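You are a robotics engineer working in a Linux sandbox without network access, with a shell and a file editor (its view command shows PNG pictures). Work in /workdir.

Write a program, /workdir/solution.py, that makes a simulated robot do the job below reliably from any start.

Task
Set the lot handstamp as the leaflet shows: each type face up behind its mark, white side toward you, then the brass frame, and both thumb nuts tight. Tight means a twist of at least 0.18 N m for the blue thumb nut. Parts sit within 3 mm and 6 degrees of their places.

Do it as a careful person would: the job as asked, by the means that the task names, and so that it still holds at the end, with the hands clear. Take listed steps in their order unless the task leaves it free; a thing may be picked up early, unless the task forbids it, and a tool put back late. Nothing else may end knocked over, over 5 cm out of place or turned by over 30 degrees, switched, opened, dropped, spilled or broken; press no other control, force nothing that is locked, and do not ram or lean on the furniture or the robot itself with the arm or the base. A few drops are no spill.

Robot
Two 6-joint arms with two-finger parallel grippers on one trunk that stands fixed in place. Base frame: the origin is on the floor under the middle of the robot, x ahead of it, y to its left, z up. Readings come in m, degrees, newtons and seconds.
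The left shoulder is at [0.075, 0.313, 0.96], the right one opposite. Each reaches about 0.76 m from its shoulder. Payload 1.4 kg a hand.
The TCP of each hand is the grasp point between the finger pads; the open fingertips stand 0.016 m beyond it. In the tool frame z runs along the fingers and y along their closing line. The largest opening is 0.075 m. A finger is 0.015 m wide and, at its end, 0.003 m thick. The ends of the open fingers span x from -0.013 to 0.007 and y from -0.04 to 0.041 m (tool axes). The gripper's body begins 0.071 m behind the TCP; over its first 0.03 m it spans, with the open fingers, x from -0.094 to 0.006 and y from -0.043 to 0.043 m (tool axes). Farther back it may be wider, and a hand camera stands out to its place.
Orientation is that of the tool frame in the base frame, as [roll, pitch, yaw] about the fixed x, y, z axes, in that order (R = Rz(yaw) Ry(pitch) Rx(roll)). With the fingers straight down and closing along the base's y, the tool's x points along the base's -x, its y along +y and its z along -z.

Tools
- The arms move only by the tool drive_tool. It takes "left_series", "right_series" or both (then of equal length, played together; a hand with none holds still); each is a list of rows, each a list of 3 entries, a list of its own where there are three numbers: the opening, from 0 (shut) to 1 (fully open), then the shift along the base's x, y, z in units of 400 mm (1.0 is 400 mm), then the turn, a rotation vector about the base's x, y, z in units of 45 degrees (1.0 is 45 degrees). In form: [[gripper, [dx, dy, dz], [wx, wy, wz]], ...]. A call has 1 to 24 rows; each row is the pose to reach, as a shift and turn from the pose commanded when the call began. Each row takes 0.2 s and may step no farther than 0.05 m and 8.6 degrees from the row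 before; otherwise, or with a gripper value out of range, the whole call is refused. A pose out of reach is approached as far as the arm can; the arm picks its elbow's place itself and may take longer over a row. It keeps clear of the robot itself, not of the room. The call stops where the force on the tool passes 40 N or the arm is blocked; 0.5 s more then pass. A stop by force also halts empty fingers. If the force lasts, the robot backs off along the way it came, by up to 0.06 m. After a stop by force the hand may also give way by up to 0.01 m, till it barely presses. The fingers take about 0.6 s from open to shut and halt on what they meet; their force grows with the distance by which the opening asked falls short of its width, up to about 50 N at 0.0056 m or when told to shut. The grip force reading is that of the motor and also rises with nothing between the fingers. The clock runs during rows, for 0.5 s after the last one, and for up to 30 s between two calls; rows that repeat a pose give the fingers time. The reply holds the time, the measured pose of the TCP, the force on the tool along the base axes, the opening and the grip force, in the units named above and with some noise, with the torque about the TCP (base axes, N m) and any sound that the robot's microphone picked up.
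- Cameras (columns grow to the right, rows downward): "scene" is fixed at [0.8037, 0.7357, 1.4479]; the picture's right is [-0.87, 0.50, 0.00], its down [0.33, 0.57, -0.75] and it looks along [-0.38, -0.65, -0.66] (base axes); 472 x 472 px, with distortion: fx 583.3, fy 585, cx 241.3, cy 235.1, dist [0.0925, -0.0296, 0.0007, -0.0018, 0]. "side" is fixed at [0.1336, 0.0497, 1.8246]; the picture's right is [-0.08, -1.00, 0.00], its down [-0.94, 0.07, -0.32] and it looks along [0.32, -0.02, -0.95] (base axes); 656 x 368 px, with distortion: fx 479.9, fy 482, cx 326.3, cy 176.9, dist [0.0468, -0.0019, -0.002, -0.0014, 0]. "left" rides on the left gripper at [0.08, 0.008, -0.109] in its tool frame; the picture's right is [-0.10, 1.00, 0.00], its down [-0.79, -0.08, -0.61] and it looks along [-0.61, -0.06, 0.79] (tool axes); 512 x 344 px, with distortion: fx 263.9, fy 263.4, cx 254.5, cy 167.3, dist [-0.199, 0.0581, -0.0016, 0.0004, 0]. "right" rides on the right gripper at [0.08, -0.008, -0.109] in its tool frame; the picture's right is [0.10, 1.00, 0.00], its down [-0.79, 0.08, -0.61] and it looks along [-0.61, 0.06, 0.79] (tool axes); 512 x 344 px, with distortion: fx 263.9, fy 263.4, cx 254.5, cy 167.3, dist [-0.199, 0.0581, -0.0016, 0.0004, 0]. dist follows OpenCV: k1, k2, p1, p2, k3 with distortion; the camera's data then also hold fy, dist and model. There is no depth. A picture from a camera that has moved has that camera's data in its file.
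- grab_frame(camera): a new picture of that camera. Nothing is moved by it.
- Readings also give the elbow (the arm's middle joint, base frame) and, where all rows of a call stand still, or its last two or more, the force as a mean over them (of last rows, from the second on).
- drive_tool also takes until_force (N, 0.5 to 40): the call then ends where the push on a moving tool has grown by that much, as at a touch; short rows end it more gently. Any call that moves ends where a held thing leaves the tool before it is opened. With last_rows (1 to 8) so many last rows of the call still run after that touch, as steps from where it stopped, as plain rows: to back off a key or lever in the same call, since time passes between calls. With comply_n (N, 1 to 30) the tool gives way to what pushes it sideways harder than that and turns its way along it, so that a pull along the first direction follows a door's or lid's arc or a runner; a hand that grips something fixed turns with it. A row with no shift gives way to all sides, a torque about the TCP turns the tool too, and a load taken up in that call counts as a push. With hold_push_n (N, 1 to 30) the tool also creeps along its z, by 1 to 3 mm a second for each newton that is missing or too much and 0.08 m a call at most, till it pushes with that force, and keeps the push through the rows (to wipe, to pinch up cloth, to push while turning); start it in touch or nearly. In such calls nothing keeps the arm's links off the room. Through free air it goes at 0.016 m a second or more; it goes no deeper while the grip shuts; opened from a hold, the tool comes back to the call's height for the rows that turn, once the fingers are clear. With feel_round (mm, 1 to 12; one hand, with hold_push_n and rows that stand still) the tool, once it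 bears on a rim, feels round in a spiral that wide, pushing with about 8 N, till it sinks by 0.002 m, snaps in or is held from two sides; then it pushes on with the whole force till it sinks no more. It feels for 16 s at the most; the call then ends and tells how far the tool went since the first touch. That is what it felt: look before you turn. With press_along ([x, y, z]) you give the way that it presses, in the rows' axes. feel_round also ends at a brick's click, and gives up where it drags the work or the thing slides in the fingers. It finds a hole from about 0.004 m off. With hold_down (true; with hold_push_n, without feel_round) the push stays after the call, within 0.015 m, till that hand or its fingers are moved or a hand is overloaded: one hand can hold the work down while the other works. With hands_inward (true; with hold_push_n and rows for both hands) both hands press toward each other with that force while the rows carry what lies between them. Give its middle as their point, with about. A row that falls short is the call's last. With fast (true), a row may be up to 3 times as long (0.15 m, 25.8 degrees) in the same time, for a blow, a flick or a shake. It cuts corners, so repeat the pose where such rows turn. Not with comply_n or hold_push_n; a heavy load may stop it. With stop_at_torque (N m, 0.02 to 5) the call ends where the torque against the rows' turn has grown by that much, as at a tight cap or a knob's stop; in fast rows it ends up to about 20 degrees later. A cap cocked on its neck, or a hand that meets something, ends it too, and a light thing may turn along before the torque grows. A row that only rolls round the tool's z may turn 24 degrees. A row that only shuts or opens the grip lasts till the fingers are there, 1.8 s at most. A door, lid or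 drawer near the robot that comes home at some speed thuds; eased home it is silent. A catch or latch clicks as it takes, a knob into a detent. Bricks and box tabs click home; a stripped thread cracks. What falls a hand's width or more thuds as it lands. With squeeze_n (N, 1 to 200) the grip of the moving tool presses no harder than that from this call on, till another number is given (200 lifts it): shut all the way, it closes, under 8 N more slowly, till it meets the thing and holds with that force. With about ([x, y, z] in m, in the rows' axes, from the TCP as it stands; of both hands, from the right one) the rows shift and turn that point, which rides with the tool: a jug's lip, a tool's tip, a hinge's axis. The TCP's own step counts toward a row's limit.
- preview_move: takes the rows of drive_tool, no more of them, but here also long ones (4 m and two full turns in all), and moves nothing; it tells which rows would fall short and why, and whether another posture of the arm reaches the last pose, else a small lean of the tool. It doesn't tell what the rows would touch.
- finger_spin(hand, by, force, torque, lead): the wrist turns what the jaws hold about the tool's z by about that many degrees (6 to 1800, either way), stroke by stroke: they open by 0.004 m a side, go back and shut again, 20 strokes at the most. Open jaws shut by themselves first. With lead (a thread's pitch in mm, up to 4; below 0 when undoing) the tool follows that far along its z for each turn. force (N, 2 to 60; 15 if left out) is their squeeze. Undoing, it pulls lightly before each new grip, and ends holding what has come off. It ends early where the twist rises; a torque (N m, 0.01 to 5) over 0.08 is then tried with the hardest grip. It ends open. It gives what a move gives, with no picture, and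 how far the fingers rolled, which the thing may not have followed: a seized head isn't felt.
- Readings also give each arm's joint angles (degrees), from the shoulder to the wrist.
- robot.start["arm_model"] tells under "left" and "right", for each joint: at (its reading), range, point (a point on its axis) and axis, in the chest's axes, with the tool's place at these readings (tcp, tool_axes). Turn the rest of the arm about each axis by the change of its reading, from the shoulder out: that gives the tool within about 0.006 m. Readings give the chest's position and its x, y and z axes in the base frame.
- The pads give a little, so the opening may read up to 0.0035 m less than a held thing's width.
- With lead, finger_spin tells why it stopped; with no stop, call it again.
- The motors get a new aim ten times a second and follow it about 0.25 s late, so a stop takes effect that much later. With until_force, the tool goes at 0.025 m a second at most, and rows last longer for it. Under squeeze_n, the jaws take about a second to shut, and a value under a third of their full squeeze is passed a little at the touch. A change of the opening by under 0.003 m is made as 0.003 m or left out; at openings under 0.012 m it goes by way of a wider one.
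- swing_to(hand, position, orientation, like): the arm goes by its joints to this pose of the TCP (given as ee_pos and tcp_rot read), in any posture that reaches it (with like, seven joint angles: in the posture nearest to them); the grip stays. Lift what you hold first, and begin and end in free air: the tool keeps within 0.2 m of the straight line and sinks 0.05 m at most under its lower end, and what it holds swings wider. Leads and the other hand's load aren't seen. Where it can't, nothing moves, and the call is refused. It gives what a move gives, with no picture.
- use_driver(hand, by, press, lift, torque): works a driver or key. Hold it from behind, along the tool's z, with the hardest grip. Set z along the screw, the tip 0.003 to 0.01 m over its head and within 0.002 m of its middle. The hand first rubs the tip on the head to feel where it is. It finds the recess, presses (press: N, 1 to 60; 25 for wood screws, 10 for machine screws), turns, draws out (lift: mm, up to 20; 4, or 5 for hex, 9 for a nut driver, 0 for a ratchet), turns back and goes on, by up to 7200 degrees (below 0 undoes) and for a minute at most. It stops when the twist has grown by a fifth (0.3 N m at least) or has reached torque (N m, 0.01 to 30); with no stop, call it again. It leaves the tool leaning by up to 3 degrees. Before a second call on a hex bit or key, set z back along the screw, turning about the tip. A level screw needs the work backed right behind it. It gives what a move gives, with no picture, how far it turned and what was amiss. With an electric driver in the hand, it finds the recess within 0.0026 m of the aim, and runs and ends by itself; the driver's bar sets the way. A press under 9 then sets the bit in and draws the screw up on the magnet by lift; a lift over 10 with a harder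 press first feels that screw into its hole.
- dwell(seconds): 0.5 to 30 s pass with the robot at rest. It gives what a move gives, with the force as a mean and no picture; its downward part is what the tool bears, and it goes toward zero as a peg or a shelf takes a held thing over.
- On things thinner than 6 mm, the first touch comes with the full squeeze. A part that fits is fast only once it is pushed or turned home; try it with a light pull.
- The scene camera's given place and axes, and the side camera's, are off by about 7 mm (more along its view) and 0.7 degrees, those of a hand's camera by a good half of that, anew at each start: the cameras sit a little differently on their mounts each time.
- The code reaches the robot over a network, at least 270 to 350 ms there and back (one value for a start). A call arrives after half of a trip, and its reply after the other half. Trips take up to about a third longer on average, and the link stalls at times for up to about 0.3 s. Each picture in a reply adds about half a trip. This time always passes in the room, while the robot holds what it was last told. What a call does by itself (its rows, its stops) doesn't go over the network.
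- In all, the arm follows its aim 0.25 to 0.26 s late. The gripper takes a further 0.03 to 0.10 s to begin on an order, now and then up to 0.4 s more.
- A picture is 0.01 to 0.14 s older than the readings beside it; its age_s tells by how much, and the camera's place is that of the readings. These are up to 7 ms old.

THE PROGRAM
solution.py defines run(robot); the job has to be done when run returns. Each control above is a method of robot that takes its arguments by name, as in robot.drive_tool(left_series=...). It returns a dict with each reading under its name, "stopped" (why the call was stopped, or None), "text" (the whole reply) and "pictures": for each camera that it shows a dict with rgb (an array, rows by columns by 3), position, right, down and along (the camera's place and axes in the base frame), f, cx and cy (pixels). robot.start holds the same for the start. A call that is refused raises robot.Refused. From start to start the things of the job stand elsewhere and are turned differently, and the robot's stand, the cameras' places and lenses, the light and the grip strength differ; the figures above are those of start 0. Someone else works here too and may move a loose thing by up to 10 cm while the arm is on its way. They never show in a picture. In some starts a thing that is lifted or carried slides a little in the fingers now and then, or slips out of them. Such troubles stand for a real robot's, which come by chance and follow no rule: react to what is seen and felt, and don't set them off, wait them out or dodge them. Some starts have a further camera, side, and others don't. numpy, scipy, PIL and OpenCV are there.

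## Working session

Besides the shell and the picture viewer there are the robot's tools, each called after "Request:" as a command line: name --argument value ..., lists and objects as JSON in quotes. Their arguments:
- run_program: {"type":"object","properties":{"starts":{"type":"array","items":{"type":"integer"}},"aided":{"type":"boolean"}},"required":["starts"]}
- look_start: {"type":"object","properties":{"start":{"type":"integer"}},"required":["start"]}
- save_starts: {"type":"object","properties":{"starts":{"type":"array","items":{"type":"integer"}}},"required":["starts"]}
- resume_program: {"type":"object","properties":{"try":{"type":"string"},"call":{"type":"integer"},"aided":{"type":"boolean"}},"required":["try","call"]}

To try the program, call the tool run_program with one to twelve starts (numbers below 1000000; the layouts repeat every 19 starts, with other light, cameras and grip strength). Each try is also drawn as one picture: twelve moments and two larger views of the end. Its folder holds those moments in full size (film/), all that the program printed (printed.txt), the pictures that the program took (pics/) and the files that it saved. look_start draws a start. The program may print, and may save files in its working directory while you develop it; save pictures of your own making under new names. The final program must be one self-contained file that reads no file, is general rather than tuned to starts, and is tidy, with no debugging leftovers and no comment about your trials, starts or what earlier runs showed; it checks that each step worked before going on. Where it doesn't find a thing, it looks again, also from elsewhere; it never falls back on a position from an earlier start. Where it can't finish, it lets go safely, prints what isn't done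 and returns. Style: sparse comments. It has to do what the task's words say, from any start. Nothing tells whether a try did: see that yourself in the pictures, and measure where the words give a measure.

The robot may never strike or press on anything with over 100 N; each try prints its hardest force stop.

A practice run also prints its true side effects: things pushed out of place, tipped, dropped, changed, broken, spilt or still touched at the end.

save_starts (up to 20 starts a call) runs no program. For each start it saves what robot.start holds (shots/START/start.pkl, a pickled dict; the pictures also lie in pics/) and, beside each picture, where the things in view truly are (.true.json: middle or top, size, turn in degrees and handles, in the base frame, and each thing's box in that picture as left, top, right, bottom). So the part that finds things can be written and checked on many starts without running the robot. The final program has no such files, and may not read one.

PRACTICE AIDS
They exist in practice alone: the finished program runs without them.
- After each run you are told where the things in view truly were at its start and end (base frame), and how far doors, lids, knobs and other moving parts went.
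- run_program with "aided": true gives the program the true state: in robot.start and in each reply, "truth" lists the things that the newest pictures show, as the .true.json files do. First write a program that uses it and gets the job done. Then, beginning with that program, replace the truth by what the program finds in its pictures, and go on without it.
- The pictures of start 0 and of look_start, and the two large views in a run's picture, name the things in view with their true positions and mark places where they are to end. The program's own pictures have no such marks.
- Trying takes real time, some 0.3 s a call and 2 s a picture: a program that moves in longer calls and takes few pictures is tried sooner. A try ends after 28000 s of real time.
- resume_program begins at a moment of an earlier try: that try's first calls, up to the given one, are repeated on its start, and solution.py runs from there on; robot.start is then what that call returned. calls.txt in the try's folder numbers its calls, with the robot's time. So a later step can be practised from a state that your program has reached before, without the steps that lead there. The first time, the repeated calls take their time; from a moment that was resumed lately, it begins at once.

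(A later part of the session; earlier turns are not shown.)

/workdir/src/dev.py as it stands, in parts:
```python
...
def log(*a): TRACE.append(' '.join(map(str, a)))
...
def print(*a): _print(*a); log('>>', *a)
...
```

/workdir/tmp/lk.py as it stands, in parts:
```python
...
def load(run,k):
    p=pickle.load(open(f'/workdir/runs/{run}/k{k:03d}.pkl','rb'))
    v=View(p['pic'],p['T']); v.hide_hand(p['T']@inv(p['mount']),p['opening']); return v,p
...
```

```bash
cd /workdir; awk '/k075/{f=1} f' runs/035_start111/trace.txt | grep -v "send\|checkpoint" | cut -c1-175 | head -130
```

```text
    k075 l t522 0.69 [-0.4 0.7 -0.6 | 0.1 0.3 0.4] block:69/198 4:82/48 O:71/44 T:58/32 held [-0.0 -3.7 60.9 | 0.4 3.4 0.7]
    k076 l t524 0.67 [-0.1 0.3 0.9 | 0.1 0.1 0.1] block:66/183 L:79/57 4:90/37 O:68/43 T:69/35 held [-2.1 -4.2 34.2 | 0.2 3.5 0.3]
     work [0.9 -9.2 16.7 | 0.1 4.3 -0.2] F[2.8, -0.9, 0.2] M[0.02, 0.0, 0.02] o15.5 f16
     work [0.3 -9.9 14.3 | -0.3 0.2 0.2] F[2.7, 1.5, 2.6] M[-0.03, -0.02, -0.04] o15.5 f16
    k077 l t544 0.65 [0.1 1.7 0.6 | -0.5 0.2 0.3] block:64/184 L:72/60 4:89/28 O:73/46 T:54/18 held [0.0 -8.5 15.0 | -0.8 0.5 0.5]
    k078 l t547 0.81 [0.5 -0.1 0.1 | 0.2 -0.1 0.0] block:86/284 L:75/43 4:69/19 O:79/36 T:57/17 
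  offset type 4[-0.1 -8.1 16.1 | 0.0 0.0 0.1] -> -1.0
done set_type clock 547 cpu 13
  pick left type 7[17.1 216.9 -0.1 | -0.9 -0.0 -0.1] y90 t0 c0.2
    k079 l t551 0.71 [1.7 -3.4 -0.5 | -0.1 -0.3 -0.4] 7:95/28 
    k080 l t555 0.67 [0.2 -0.6 -0.2 | -0.0 0.0 -0.1] 2:81/66 3:56/38 7:91/40 
    k081 l t564 0.72 [-0.3 -0.3 -0.6 | -0.1 0.1 -0.0] E:58/53 2:75/80 3:100/20 7:89/23 held [17.0 208.3 12.1 | -1.8 -0.1 -0.2] SLID [8.2 0.3 -9.8 | -0.2 1.0 -0.0]
    k082 l t566 0.73 [0.6 0.3 -0.0 | 0.0 -0.1 -0.0] 7:74/28 held [17.6 210.3 57.2 | 3.0 0.2 0.1] SLID [-0.4 -0.7 -4.0 | 0.1 -4.8 -0.3]
    k083 l t569 0.78 [0.7 3.4 0.8 | 0.0 0.1 0.3] block:78/214 4:41/36 7:48/38 O:82/53 T:64/31 held [-1.3 14.8 59.8 | 0.4 4.4 0.7]
    k084 l t572 0.73 [-0.1 0.6 0.2 | 0.1 0.1 0.1] block:69/232 L:80/34 4:44/41 7:69/33 O:73/52 T:78/28 held [-1.1 9.3 41.0 | -0.7 3.9 0.1]
     work [2.1 7.1 32.4 | -0.3 4.2 0.0] F[0.6, 0.4, 5.6] M[0.08, -0.05, -0.02] o15.5 f17
    k085 l t586 0.61 [0.4 -0.1 -0.6 | -0.2 0.1 0.1] block:60/250 L:71/42 4:51/45 7:66/27 O:73/50 T:76/50 held [-0.3 10.2 29.2 | 1.2 3.5 0.3] SLID [-2.3 0.6 3.3 | 0.2 -1.5 0.2]
     work [1.8 4.4 28.6 | -0.0 3.9 -0.3] F[1.5, 0.8, 4.7] M[0.09, -0.01, 0.02] o15.5 f16
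    k086 l t600 0.77 [-0.5 -2.2 0.1 | 0.1 -0.1 -0.2] block:67/222 L:75/82 4:73/32 7:84/30 O:78/47 T:87/38 held [-0.4 6.3 30.0 | -3.1 3.3 0.2] SLID [-0.7 -0.0 2.9 | 0.3 3.1 -0.
     work [2.3 5.8 26.2 | 0.1 3.9 -0.1] F[1.8, 0.4, 3.6] M[0.03, -0.03, 0.03] o15.5 f16
    k087 l t623 0.69 [-0.8 -1.1 -0.9 | -0.0 0.2 -0.1] block:58/242 L:65/51 4:58/40 7:85/32 O:69/47 T:72/47 held [-0.4 7.1 30.0 | 0.0 3.5 0.1]
     work [2.4 4.9 25.5 | -0.2 4.1 -0.0] F[1.7, -0.3, 4.9] M[0.06, 0.02, 0.02] o15.5 f16
    k088 l t648 0.64 [-1.0 -0.5 -0.0 | -0.0 0.2 -0.1] block:56/233 L:67/39 4:63/40 7:70/30 O:71/45 T:74/43 held [-0.2 8.0 30.6 | -0.0 3.7 0.2]
     work [1.8 3.6 25.4 | -0.5 3.9 -0.1] F[1.1, 0.4, 4.0] M[0.03, 0.0, 0.02] o15.5 f16
>> Trouble: the type 7 would not go into the slot
  clear_hand
    k089 l t683 0.75 [-3.6 1.0 -2.1 | 0.3 0.8 -0.2] block:69/194 4:54/18 7:90/29 O:72/40 T:81/27 held [-2.9 7.6 53.3 | 1.4 5.2 -0.1] SLID [-1.4 -0.5 0.2 | 0.2 -1.1 -0.1]
  put left [-56.0 0.0 0.0 | 0.0 0.0 0.0]
    k090 l t688 0.91 [1.3 -0.9 3.2 | -0.1 -0.8 0.2] block:86/385 4:88/49 7:80/30 O:83/68 T:89/43 held [-52.5 -0.9 37.1 | 0.5 -1.2 0.3]
    k091 l t695 0.92 [0.9 -0.4 0.2 | -0.1 -0.3 -0.1] block:90/339 4:83/47 7:85/55 T:94/40 
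  pick left type 7[-56.6 1.8 0.0 | -0.2 -0.1 -0.4] y90 t10 c1.2
    k092 l t698 0.90 [0.4 0.2 0.2 | -0.0 -0.2 -0.0] block:89/319 4:85/50 7:92/41 
    k093 l t700 0.87 [-0.2 0.2 0.4 | 0.0 -0.1 -0.1] block:91/331 4:82/61 7:100/42 O:76/83 T:82/56 
    k094 l t708 0.90 [-0.5 0.0 0.5 | 0.1 0.0 0.1] block:85/405 L:69/133 4:75/76 7:93/23 O:69/94 T:78/83 held [-61.6 2.8 -0.6 | -0.4 0.4 -0.9]
    k095 l t710 0.94 [0.3 -0.3 0.3 | -0.1 -0.1 -0.0] block:91/394 4:91/48 7:100/31 held [-61.7 2.7 43.2 | -0.8 0.4 -0.9]
    k096 l t714 0.76 [-1.1 0.5 -1.6 | 0.1 0.3 -0.1] block:75/214 4:40/25 7:75/21 T:93/26 held [-4.2 10.5 57.7 | -0.3 4.4 -0.2]
    k097 l t716 0.71 [0.7 2.2 -0.7 | 0.1 0.1 0.3] block:64/221 L:57/60 4:49/35 7:100/25 O:81/59 T:93/30 held [-0.7 11.1 32.6 | 0.3 4.0 0.4]
     work [0.8 5.4 18.9 | 0.4 4.3 -0.3] F[0.7, 0.0, 0.8] M[0.01, 0.01, -0.01] o15.2 f16
     work [-0.4 4.0 15.2 | -0.1 0.4 0.3] F[-1.2, 1.1, 2.8] M[-0.04, -0.06, -0.01] o15.2 f16
    k098 l t733 0.64 [0.6 2.0 0.2 | -0.3 -0.0 0.3] block:49/218 L:75/60 4:73/25 7:60/17 O:67/49 T:69/34 held [0.1 5.8 15.6 | -0.4 0.4 0.6]
    k099 l t738 0.79 [0.6 0.3 -0.1 | 0.1 -0.1 -0.1] block:77/214 4:62/15 7:75/18 O:73/43 T:89/23 
  offset type 7[-0.1 6.4 16.1 | 0.0 0.0 0.0] -> -0.7
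done set_type clock 738 cpu 11
  pick left type 2[-45.5 217.2 -0.3 | -0.9 -0.1 0.6] y90 t10 c1.2
    k100 l t741 0.74 [1.4 -1.6 0.1 | 0.0 -0.1 -0.3] 2:72/35 
    k101 l t744 0.72 [0.3 -0.2 0.7 | -0.1 -0.0 -0.2] E:63/34 2:91/29 
    k102 l t750 0.80 [0.4 -0.5 0.5 | -0.1 0.1 0.1] E:100/1 2:94/25 3:80/73 held [-46.1 217.0 0.5 | -1.1 0.5 0.7]
    k103 l t753 0.73 [0.7 0.8 -0.0 | 0.1 -0.1 -0.0] E:51/14 2:100/28 held [-45.2 217.5 43.5 | -1.1 0.8 0.7]
    k104 l t756 0.76 [0.2 2.5 -1.1 | -0.1 0.2 0.3] block:76/193 2:76/34 4:55/16 7:53/30 held [-2.4 24.8 60.8 | -0.0 4.1 0.3]
    k105 l t758 0.66 [-0.1 0.7 0.1 | 0.0 0.0 0.1] block:59/216 2:76/22 4:89/23 7:62/36 O:75/58 T:77/43 held [-2.8 23.5 32.6 | -0.0 4.4 0.2]
     work [0.4 19.2 18.0 | 0.4 4.5 -0.1] F[0.3, 0.9, 0.1] M[-0.02, 0.01, -0.02] o15.2 f17
     work [0.2 18.5 15.8 | -0.1 0.5 0.1] F[1.1, 1.5, 2.5] M[-0.02, 0.02, -0.02] o15.2 f16
    k106 l t774 0.69 [-0.1 0.8 0.4 | -0.2 -0.0 0.2] block:51/205 2:84/32 L:28/23 4:92/27 7:74/25 O:76/65 T:72/35 held [0.1 47.5 28.3 | 52.3 0.7 0.2] SLID [-4.6 -0.2 -5.8 | -0.
    k107 l t780 0.71 [-0.5 0.5 -1.9 | 0.5 0.1 0.1] block:86/197 2:55/22 4:3/12 7:0/20 T:18/26 held [5.9 15.3 40.0 | -24.7 2.7 1.7] SLID [0.5 -0.2 5.2 | -0.1 25.2 -0.0]
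     work [10.0 32.3 20.8 | 0.6 3.0 1.3] F[1.2, 3.6, 1.6] M[0.0, 0.0, -0.08] o15.2 f16
     work [9.8 31.7 17.5 | 0.5 -0.6 1.8] F[1.4, 5.8, 3.3] M[0.05, 0.02, -0.06] o15.2 f16
    k108 l t800 0.62 [0.6 1.1 1.2 | 0.3 -0.1 0.0] block:74/269 2:38/28 4:0/3 7:3/21 O:23/43 T:8/31 held [10.3 33.0 18.7 | 0.8 -0.6 1.9]
    k109 l t804 0.62 [0.2 -0.6 -0.4 | -0.1 0.1 0.1] block:65/199 2:41/27 4:0/0 7:27/5 T:15/18 held [1.5 31.2 30.0 | 1.1 3.7 0.7]
     work [6.6 32.6 19.1 | 1.0 4.1 1.0] F[0.6, 4.6, 3.1] M[0.08, 0.01, -0.04] o15.2 f16
     work [6.9 32.1 18.0 | 0.6 -0.2 1.5] F[0.7, 5.9, 3.6] M[0.12, 0.01, -0.08] o15.2 f16
    k110 l t819 0.59 [-0.1 0.5 0.6 | 0.1 -0.1 -0.2] block:64/262 2:52/25 4:0/3 7:3/15 O:4/44 T:6/32 held [6.8 33.1 18.5 | 0.7 -0.2 1.3]
    k111 l t823 0.60 [-0.1 -0.5 -0.4 | -0.1 0.1 0.0] block:60/201 2:42/46 4:0/0 7:66/3 T:11/20 held [3.1 7.6 46.4 | -43.8 3.4 2.2] SLID [4.8 0.1 -4.9 | -0.2 44.9 -0.2]
     work [9.9 18.3 27.2 | -0.3 2.0 -0.1] F[-2.9, 0.6, 3.3] M[0.02, -0.05, 0.05] o15.2 f16
    k112 l t882 0.73 [-2.3 -3.9 -1.8 | -0.4 0.5 -0.4] block:65/172 2:86/23 4:0/1 7:0/4 O:71/39 T:67/44 held [-6.5 19.8 30.2 | -0.4 4.5 -0.4]
     work [3.5 19.1 17.3 | -0.1 3.5 -0.2] F[-3.3, 1.9, -0.3] M[0.02, -0.01, 0.0] o15.2 f16
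     work [-0.6 17.6 15.5 | 0.1 0.7 0.1] F[-3.4, 1.3, 2.4] M[0.01, 0.05, -0.04] o15.2 f16
    k113 l t933 0.67 [1.1 0.9 0.7 | -0.1 0.1 0.3] block:66/208 2:80/22 L:76/31 4:0/2 7:0/1 O:66/56 T:47/49 held [0.8 18.6 16.3 | 0.1 0.6 0.5]
    k114 l t936 0.75 [0.6 -0.4 -0.5 | 0.0 -0.1 -0.2] block:76/245 2:2/15 4:0/1 7:0/0 T:100/24 
  offset type 2[-0.1 19.1 16.1 | 0.0 0.0 0.0] -> None
  view_from [-0.1 19.1 46.8] 50
    k115 l t942 0.77 [0.6 0.5 1.1 | -0.3 -0.8 0.2] block:87/316 
  offset type 2[-0.1 19.1 16.1 | 0.0 0.0 0.0] 0.0 -> None
  view_from [-0.1 19.1 46.8] 50
    k116 l t944 0.76 [0.1 0.4 0.3 | 0.0 -0.2 -0.0] block:86/325 
  offset type 2[-0.1 19.1 16.1 | 0.0 0.0 0.0] 0.0 -> None
  view_from [-0.1 19.1 46.8] 50
    k117 l t947 0.80 [0.1 -0.0 0.4 | -0.0 -0.1 -0.0] block:85/323 
  offset type 2[-0.1 19.1 16.1 | 0.0 0.0 0.0] 0.0 -> None
>> Trouble: the type 2 does not sit right
  clear_hand
  view_from [-0.1 19.1 15. ] 90
    k118 l t950 0.82 [0.2 0.1 0.5 | -0.0 -0.1 0.0] block:87/317 
    k119 l t950 0.81 [-0.1 -0.1 -0.0 | -0.0 -0.0 -0.0] block:88/306 
   stock +type 2[1.2 28.9 15.7 | 0.1 0.2 -0.1]
  view_from [ 1.2 28.9 34.4] 55
    k120 l t955 0.83 [-0.8 -2.1 0.6 | -0.0 -0.1 -0.3] block:91/324 7:100/7 2:56/64 
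  view_from [ 1.9 28.8 34.2] 55
    k121 l t958 0.80 [-0.3 -0.7 -0.1 | 0.0 -0.0 -0.1] block:89/322 7:100/7 2:60/87 
  view_from [ 2.4 28.6 33.7] 55
    k122 l t962 0.78 [1.6 0.9 0.7 | -0.1 0.0 -0.0] block:90/295 7:33/54 2:72/68 
  view_from [-10   0  15] 90
    k123 l t966 0.81 [0.2 0.9 -0.1 | 0.1 -0.2 0.2] block:83/284 
    k124 l t966 0.80 [0.0 -0.2 0.0 | -0.0 -0.0 -0.0] block:85/279 
   stock -type 2[2.6 28.6 15.0 | -0.5 0.1 0.7] +type 1[0.8 29.9 16.1 | 1.2 0.4 9.9]
  view_from [ -45.  -216.8   18.6] 55
    k125 r t979 0.71 [-0.4 1.4 0.4 | 0.1 -0.1 -0.1] block:75/241 1:70/105 
  view_from [-120    0   15] 90
    k126 r t983 0.70 [-1.4 1.9 -1.4 | 0.0 0.3 0.1] block:64/211 
  view_from [-10 145  15] 90
    k127 l t995 0.73 [-1.5 0.3 -0.3 | -0.0 0.1 0.1] block:78/378 
    k128 l t995 0.77 [0.1 -0.2 0.0 | -0.0 -0.0 -0.0] block:78/377 
   stock -type 1[0.6 28.7 16.5 | 0.7 -0.2 1.0] +type 2[0.9 28.3 15.9 | 0.4 -0.6 -1.2]!
  pick left type 2[0.9 28.3 15.9 | 0.4 -0.6 -1.2] y90 t10 c1.2
    k129 l t1003 0.78 [-0.5 1.3 -0.6 | -0.1 0.3 0.1] block:81/255 7:0/0 2:68/32 
    k130 l t1003 0.73 [0.1 -0.0 0.1 | -0.1 0.0 -0.0] block:73/241 7:0/1 2:70/38 4:34/37 
   stock +type 4[-12.6 -9.1 25.0 | 0.0 0.0 4.0]!
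    k131 l t1007 0.67 [-1.7 -2.6 -1.1 | -0.1 0.4 -0.2] block:65/234 4:0/6 7:66/3 O:56/62 T:84/41 2:91/28 4:38/45 
    k132 l t1013 0.53 [-0.2 -0.7 -0.2 | 0.0 0.2 0.0] block:59/202 4:0/6 7:2/12 O:75/40 T:73/51 2:75/15 4:34/62 held [-0.2 29.6 13.3 | -0.7 0.1 -1.0]
    k133 l t1016 0.73 [0.5 0.6 -0.7 | 0.1 0.0 0.0] block:75/184 4:0/10 7:4/12 2:80/41 4:40/37 held [0.3 30.0 55.9 | -1.1 0.1 -0.8]
    k134 l t1018 0.73 [0.2 1.8 -0.3 | -0.0 0.2 0.2] block:78/171 7:0/4 2:76/39 4:41/35 held [-1.5 27.2 60.3 | -0.4 4.0 0.2]
    k135 l t1020 0.59 [-0.1 0.3 0.1 | 0.0 0.1 0.1] block:54/174 4:0/0 7:0/2 O:73/66 T:75/34 2:75/25 4:21/47 held [-1.6 23.7 32.9 | -0.3 4.4 0.2]
     work [0.7 20.4 15.0 | 0.6 4.3 -0.1] F[2.8, 0.3, 0.2] M[-0.02, 0.03, -0.01] o15.5 f16
     work [0.4 20.1 13.2 | 0.3 0.2 0.4] F[1.9, 0.4, 1.8] M[-0.02, 0.02, -0.04] o15.5 f16
    k136 l t1037 0.56 [-0.1 0.5 0.1 | -0.0 0.2 0.1] block:44/183 L:43/17 4:0/1 7:0/0 O:80/60 T:67/35 2:74/16 4:24/53 held [0.3 20.7 13.4 | 0.3 0.4 0.5]
    k137 l t1040 0.62 [-0.0 -2.3 0.1 | 0.1 -0.1 -0.2] block:51/173 4:47/3 7:0/0 O:69/61 T:76/39 2:76/18 4:27/45 held [-2.6 20.7 31.8 | 0.6 4.3 -0.3]
     work [0.4 19.2 15.1 | 0.3 4.3 -0.1] F[1.8, 0.1, 1.4] M[0.0, 0.01, -0.01] o15.5 f16
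     work [0.8 19.2 12.9 | 0.0 0.2 0.3] F[0.5, 1.8, 2.4] M[-0.01, -0.01, -0.02] o15.5 f17
    k138 l t1058 0.59 [-0.2 1.5 0.4 | -0.0 0.1 0.1] block:49/184 L:7/18 4:0/1 7:0/0 O:81/62 T:41/34 2:73/17 4:36/56 held [0.6 20.6 13.5 | 0.0 0.3 0.5]
    k139 l t1062 0.63 [-0.6 -2.1 -0.5 | 0.0 -0.1 -0.4] block:56/180 4:0/0 7:0/1 O:76/64 T:67/39 2:78/21 4:24/49 held [-3.4 20.8 31.2 | 0.4 4.1 -0.4]
     work [0.9 20.5 15.0 | 0.3 4.4 0.1] F[3.0, 0.0, 1.6] M[0.02, 0.01, 0.0] o15.5 f16
     work [0.2 18.8 12.9 | -0.0 0.2 0.3] F[1.0, 1.6, 2.4] M[-0.03, 0.0, -0.02] o15.5 f16
    k140 l t1081 0.53 [0.4 2.0 0.4 | -0.2 0.0 0.2] block:50/183 L:11/19 4:0/1 7:31/3 O:86/70 T:45/34 2:69/20 4:17/55 held [0.7 20.6 13.4 | -0.2 0.3 0.4]
    k141 l t1085 0.63 [-0.8 -2.4 -0.5 | 0.2 -0.0 -0.3] block:58/181 4:0/0 7:100/1 O:77/64 T:75/39 2:91/19 4:28/52 held [-4.4 22.8 30.4 | 3.5 4.4 -0.4]
     work [0.8 21.8 14.3 | 0.6 4.3 -0.1] F[1.3, 0.5, 1.3] M[0.05, 0.01, 0.02] o15.5 f17
     work [0.2 19.8 12.6 | 0.0 0.2 0.5] F[-2.1, 1.3, 3.6] M[0.0, -0.01, -0.02] o15.5 f16
    k142 l t1104 0.53 [0.2 1.7 0.8 | 0.1 -0.1 0.1] block:46/202 L:66/15 4:0/1 7:11/6 O:80/62 T:41/37 2:70/21 4:28/53 held [0.6 21.6 13.6 | 0.1 0.2 0.6]
    k143 l t1109 0.56 [-0.8 -2.0 -0.8 | -0.0 0.0 -0.3] block:51/193 4:100/1 7:7/7 O:78/58 T:63/43 2:83/28 4:39/45 held [-3.4 21.8 31.1 | 0.3 4.3 -0.2]
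     work [0.3 21.5 14.7 | 0.4 4.3 -0.1] F[1.7, 0.5, 2.9] M[0.03, -0.01, 0.01] o15.5 f16
     work [-0.1 19.6 12.7 | 0.1 0.4 0.3] F[-1.7, 2.7, 3.4] M[0.04, 0.0, -0.05] o15.5 f17
    k144 l t1128 0.53 [0.4 1.8 0.6 | 0.1 -0.1 0.2] block:46/200 L:76/17 4:0/1 7:24/4 O:80/57 T:36/37 2:65/19 4:24/53 held [0.4 21.5 13.5 | 0.2 0.4 0.5]
```

```bash
cd /workdir; python - <<'E'
import pickle,collections
for r in ('035_start111','035_start100'):
    L=pickle.load(open('runs/%s/log.pkl'%r,'rb'))
    print(collections.Counter(k for k,_,_ in L), 'rows',sum(len(v) for k,kw,o in L for a,v in kw.items() if a.endswith('series')))
L=pickle.load(open('runs/035_start111/log.pkl','rb'))
for i,(k,kw,o) in enumerate(L):
    if 738<o.get('clock',0)<780: print(i,k,[len(v) for a,v in kw.items() if a.endswith('series')],o['clock'],end=' | ')
E
echo; awk '/done offsets/{f=1} f' runs/035_start100/trace.txt | cut -c1-170 | head -90; sed -n 41,46p runs/035_start100/trace.txt | cut -c1-170
```

```text
Counter({'drive_tool': 466, 'grab_frame': 228, 'dwell': 2}) rows 4853
Counter({'drive_tool': 515, 'grab_frame': 152, 'swing_to': 2, 'dwell': 1}) rows 4268
318 drive_tool [9] 741.3 | 320 drive_tool [3] 744.5 | 322 drive_tool [2] 746.9 | 323 drive_tool [2] 748.1 | 324 drive_tool [2] 750.4 | 326 drive_tool [4] 752.6 | 328 drive_tool [10] 756.0 | 330 drive_tool [3] 758.1 | 332 drive_tool [24] 764.5 | 333 drive_tool [10] 767.3 | 334 drive_tool [24] 773.0 | 335 drive_tool [1] 774.0 | 337 drive_tool [13] 778.2 | 338 drive_tool [2] 779.5 | 
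done offsets clock 535 cpu 3
checkpoint c262 call 262
  pick right brass frame[115.7 -213.5 11.3 | 0.1 -0.0 0.1] y90 t0 c0.0
    k089 r t550 0.72 [-1.5 -0.8 -1.3 | -0.1 0.2 -0.2] block:75/6 frame:65/189 
    k090 r t554 0.77 [0.3 1.8 -0.7 | -0.1 -0.0 0.3] frame:75/236 
     send 2 [114.9 -213.7 27.4 | 0.3 -0.3 90.1] F[0.4, 0.4, -0.4] M[-0.12, -0.1, -0.01] o39.7 f59
    k091 r t560 0.84 [-0.1 0.8 -0.4 | -0.1 -0.0 0.1] block:68/4 nut:94/71 frame:74/204 held [114.6 -212.6 10.9 | 0.9 -0.4 -0.0]
    k092 r t562 0.83 [-0.4 0.4 -0.8 | 0.1 0.0 0.0] block:81/10 frame:77/184 held [113.3 -212.7 54.3 | 0.9 0.2 0.0]
    k093 r t568 0.73 [0.7 0.6 -0.4 | -0.0 -0.1 0.1] block:70/25 9:58/30 2:73/22 3:56/47 L:44/11 7:79/25 4:100/10 O:79/29 T:94/23 frame:68/199 held [1.3 1.0 72.5 | 0.3 0.1
    k094 r t575 0.68 [1.1 -1.1 -0.4 | -0.1 -0.0 -0.2] block:66/3 9:59/41 2:73/33 3:64/41 L:39/20 7:74/37 4:61/36 O:62/27 T:69/43 frame:70/163 held [0.4 -0.2 54.9 | -1.2 0
    k095 r t582 0.74 [-0.5 0.2 0.1 | -0.1 0.1 0.1] block:100/7 9:68/38 2:76/32 3:67/39 L:67/21 7:69/40 4:63/30 O:52/28 T:65/42 frame:71/176 held [0.5 -0.4 56.6 | -0.3 0.5
     tremble  [1.4 1.0 51.3 | 0.0 -0.3 0.0] F[-0.1, -0.7, -4.2] M[0.0, 0.03, 0.02] o39.7 f59
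     tremble push [0.6 1.5 49.9 | 0.5 -0.1 0.0] F[-1.0, -0.4, -0.7] M[0.19, 0.04, -0.04] o39.7 f59
     tremble push [0.4 2.1 49.6 | 0.8 -0.2 -0.0] F[0.4, 0.3, 0.3] M[0.22, 0.04, 0.02] o39.7 f59
     tremble push [-2.1 -1.7 43.4 | 0.2 0.3 0.0] F[-1.2, -0.5, -4.7] M[-0.03, 0.02, -0.02] o39.7 f59
     tremble push [0.1 0.1 42.6 | -0.1 -0.0 0.0] F[1.5, 0.1, -0.7] M[0.04, 0.03, 0.02] o39.7 f59
     tremble push [-0.4 -0.4 42.5 | -0.2 0.1 0.1] F[-1.1, -1.6, -1.9] M[0.05, -0.01, 0.03] o39.7 f59
     tremble push [-0.0 -0.4 42.6 | -0.0 -0.0 0.2] F[0.1, 0.2, -1.2] M[0.07, 0.02, -0.05] o39.7 f59
     tremble push [-0.7 -0.2 42.4 | -0.1 0.1 0.1] F[-1.2, -0.5, -2.2] M[0.14, 0.01, -0.01] o39.7 f59
     tremble push [0.4 -0.0 42.4 | -0.1 0.2 0.1] F[0.2, 0.0, -1.5] M[0.03, 0.04, 0.01] o39.7 f59
     tremble  [-0.4 -0.8 56.0 | -0.2 0.3 0.2] F[0.5, -0.4, -3.7] M[0.01, -0.01, 0.0] o39.7 f59
    k096 r t645 0.69 [1.0 0.7 -0.5 | 0.1 -0.2 0.1] block:0/0 9:57/40 2:75/37 3:75/42 L:54/10 7:78/37 4:66/35 O:65/28 T:68/43 frame:71/177 held [0.9 2.4 56.1 | 1.0 -0.3 0.
    k097 r t652 0.73 [0.5 1.5 -0.4 | 0.2 -0.1 0.1] block:79/5 9:86/33 2:95/29 3:75/47 L:37/21 7:77/36 4:68/32 O:68/28 T:69/41 frame:69/189 held [0.3 1.1 56.2 | 0.3 0.1 0.
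     tremble  [1.6 0.3 50.4 | 0.2 -0.3 0.1] F[0.4, -0.3, -4.2] M[-0.01, 0.01, -0.02] o39.7 f58
     tremble push [-0.3 4.1 47.4 | 1.1 0.2 0.1] F[-0.8, 0.4, -1.9] M[0.18, -0.02, 0.0] o39.7 f59
     tremble push [-1.1 -0.6 42.2 | 0.5 0.7 0.2] F[0.7, 0.4, -3.9] M[0.06, 0.0, -0.02] o39.7 f59
     tremble push [0.3 1.4 42.3 | 0.5 0.1 0.1] F[1.2, 0.0, -1.6] M[0.16, 0.01, 0.0] o39.7 f59
     tremble push [-1.1 1.3 35.7 | 0.4 0.3 0.1] F[1.8, 0.7, -4.3] M[0.0, 0.02, -0.03] o39.7 f59
     tremble  [1.1 1.3 26.9 | 0.3 -0.3 0.1] F[0.0, -1.0, -3.8] M[0.02, 0.01, -0.01] o39.7 f59
    k098 r t685 0.49 [-0.5 1.2 0.7 | -0.6 0.0 0.1] block:67/65 9:55/57 2:53/55 3:57/41 L:19/50 7:67/56 4:52/46 O:55/70 T:67/68 frame:61/103 held [0.5 2.2 27.7 | -0.7 -0.1
    k099 r t692 0.59 [0.1 -0.1 -0.1 | -0.3 -0.0 -0.1] block:93/81 9:52/38 2:69/35 3:56/53 L:38/46 7:67/46 4:50/21 O:69/46 T:91/39 frame:68/142 
done set_frame clock 692 cpu 5
checkpoint c312 call 312
  view_from [-0.  -0.3 46.7] 50
    k100 r t697 0.74 [-1.1 0.5 0.0 | -0.1 0.0 -0.0] block:76/157 frame:68/164 
  offset type 3[0.2 48.3 15.9 | -0.1 0.0 0.1] 0.0 -> -1.8
  offset type 9[0.3 33.7 16.0 | -0.1 0.0 0.1] 0.0 -> -2.3
  offset type 2[0.2 19.9 16.0 | 0.0 0.2 0.1] 0.0 -> None
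  offset type 7[0.3 6.4 16.0 | -0.1 0.0 0.1] 0.0 -> -1.1
  offset type 4[0.3 -7.8 16.0 | -0.1 0.0 0.1] 0.0 -> -1.1
  offset type T[0.3 -21.6 16.0 | -0.1 0.0 0.1] 0.0 -> -0.7
  offset type O[0.3 -35.5 16.0 | 0.1 0.2 0.0] 0.0 -> None
  offset type L[0.4 -49.4 16.0 | -0.1 0.0 0.1] 0.0 -> -0.2
  view_from [ 0.3 -7.8 46.7] 50
    k101 r t703 0.77 [-0.2 0.3 0.1 | 0.0 0.0 -0.0] block:70/161 frame:68/159 
  offset type 2[0.3 19.9 16.0 | -0.0 0.0 0.1] 0.0 -> -1.9
  offset type O[0.2 -35.4 16.0 | 0.2 0.2 -0.0] 0.0 -> None
  view_from [  0.3 -35.5  46.7] 50
    k102 r t706 0.79 [-0.0 -0.1 0.2 | -0.0 -0.1 -0.0] block:68/160 
  offset type O[0.3 -35.4 16.0 | 0.1 0.3 0.0] 0.0 -> None
>> Trouble: the line does not read right
  clear_hand
  view_from [ 0.4 -0.7 46.7] 50
    k103 r t709 0.78 [0.8 -1.7 0.2 | 0.0 -0.0 -0.2] block:75/160 frame:67/159 
  offset type 3[0.3 48.3 15.9 | -0.1 0.0 0.1] 0.0 -> -1.8
  offset type 9[0.3 33.7 15.9 | -0.1 0.0 0.1] 0.0 -> -2.2
  offset type 2[0.5 20.1 16.0 | -0.1 0.1 0.1] 0.0 -> None
  offset type 7[0.4 6.5 16.0 | -0.1 0.0 0.1] 0.0 -> -1.1
  offset type 4[0.4 -7.7 16.0 | -0.1 0.0 0.1] 0.0 -> -1.0
  offset type T[0.4 -21.6 16.0 | -0.1 0.0 0.1] 0.0 -> -0.7
  offset type O[0.4 -35.4 16.0 | -0.1 0.0 0.1] 0.0 -> -0.3
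  offset type L[0.4 -49.0 16.0 | -0.1 0.0 0.1] 0.0 -> 0.2
  view_from [ 0.5 20.1 46.7] 50
    k104 r t715 0.84 [0.4 -0.8 -0.0 | -0.2 -0.1 -0.2] block:67/158 frame:83/166 
  offset type 2[0.4 20.4 16.0 | -0.0 0.0 0.0] 0.0 -> -1.4
    k105 r t720 0.65 [2.0 -1.3 0.8 | -0.1 -0.1 -0.0] block:94/54 9:38/49 2:29/34 3:52/49 7:54/39 4:29/35 O:56/48 T:51/43 frame:83/104 
     send 8 [0.9 24.8 54.4 | 0.0 0.8 89.6] F[-1.5, -1.2, 0.1] M[0.0, -0.04, -0.01] o15.8 f12
  view_from [ 0.4 -0.7 46.7] 50
    k106 r t736 0.72 [-1.9 1.6 -0.8 | 0.3 0.2 0.3] block:72/161 frame:68/167 
  offset type 3[0.4 48.7 15.9 | -0.0 0.0 0.1] 0.0 -> -1.2
  offset type 9[0.4 34.8 15.9 | -0.0 0.0 0.1] 0.0 -> -1.0
  offset type 2[0.4 21.0 16.0 | -0.1 0.1 0.0] 0.0 -> None
  offset type 7[0.4 5.8 15.9 | -0.0 0.0 0.1] 0.0 -> -1.5
  offset type 4[0.5 -8.0 16.0 | -0.0 0.0 0.1] 0.0 -> -1.2
  offset type T[0.5 -21.9 16.0 | -0.0 0.0 0.1] 0.0 -> -0.8
  offset type O[0.3 -35.7 16.0 | 0.0 0.2 0.1] 0.0 -> None
  offset type L[0.5 -49.5 16.0 | -0.0 0.0 0.1] 0.0 -> -0.1
  view_from [ 0.4 -7.3 46.7] 50
    k107 r t742 0.76 [-0.5 0.6 0.1 | 0.1 0.0 0.0] block:67/160 frame:64/161 
  offset type 2[0.4 21.5 15.9 | -0.1 0.0 0.1] 0.0 -> 0.0
  offset type O[0.3 -35.7 16.0 | 0.1 0.3 0.1] 0.0 -> None
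  view_from [  0.3 -35.7  46.7] 50
    k108 r t746 0.76 [-0.3 0.1 1.1 | 0.0 -0.2 0.1] block:69/149 
  offset type O[0.4 -35.6 16.0 | -0.1 0.0 0.1] 0.0 -> -0.3
done spread_line clock 746 cpu 14
checkpoint c336 call 336
  pick right thumb nut[25.1 -195.3 -0.4 | -0.3 -0.1 74.2] y-60 t0 c0.0
    k109 r t750 0.74 [0.2 0.2 -0.9 | 0.1 -0.1 -0.2] block:81/109 nut:89/64 nut:91/60 
    k110 r t753 0.81 [-1.1 0.5 -0.5 | -0.0 0.2 -0.0] block:73/106 F:66/85 1:73/53 nut:82/65 nut:91/64 
     send 2 [21.4 -196.5 18.4 | -0.2 -0.1 14.0] F[-0.7, -0.3, 0.2] M[-0.04, 0.03, -0.06] o25.3 f21
checkpoint c53 call 53
  pick left type 9[-44.9 305.4 -0.3 | -0.1 -0.3 0.5] y-90 t20 c1.8
    k020 l t126 0.42 FAILED [0.0 0.0 0.0 | 0.0 0.0 0.0]  
>> Trouble: unseen
  clear_hand
  pick left type 9[-44.9 305.4 -0.3 | -0.1 -0.3 0.5] y-90 t20 c1.8
```

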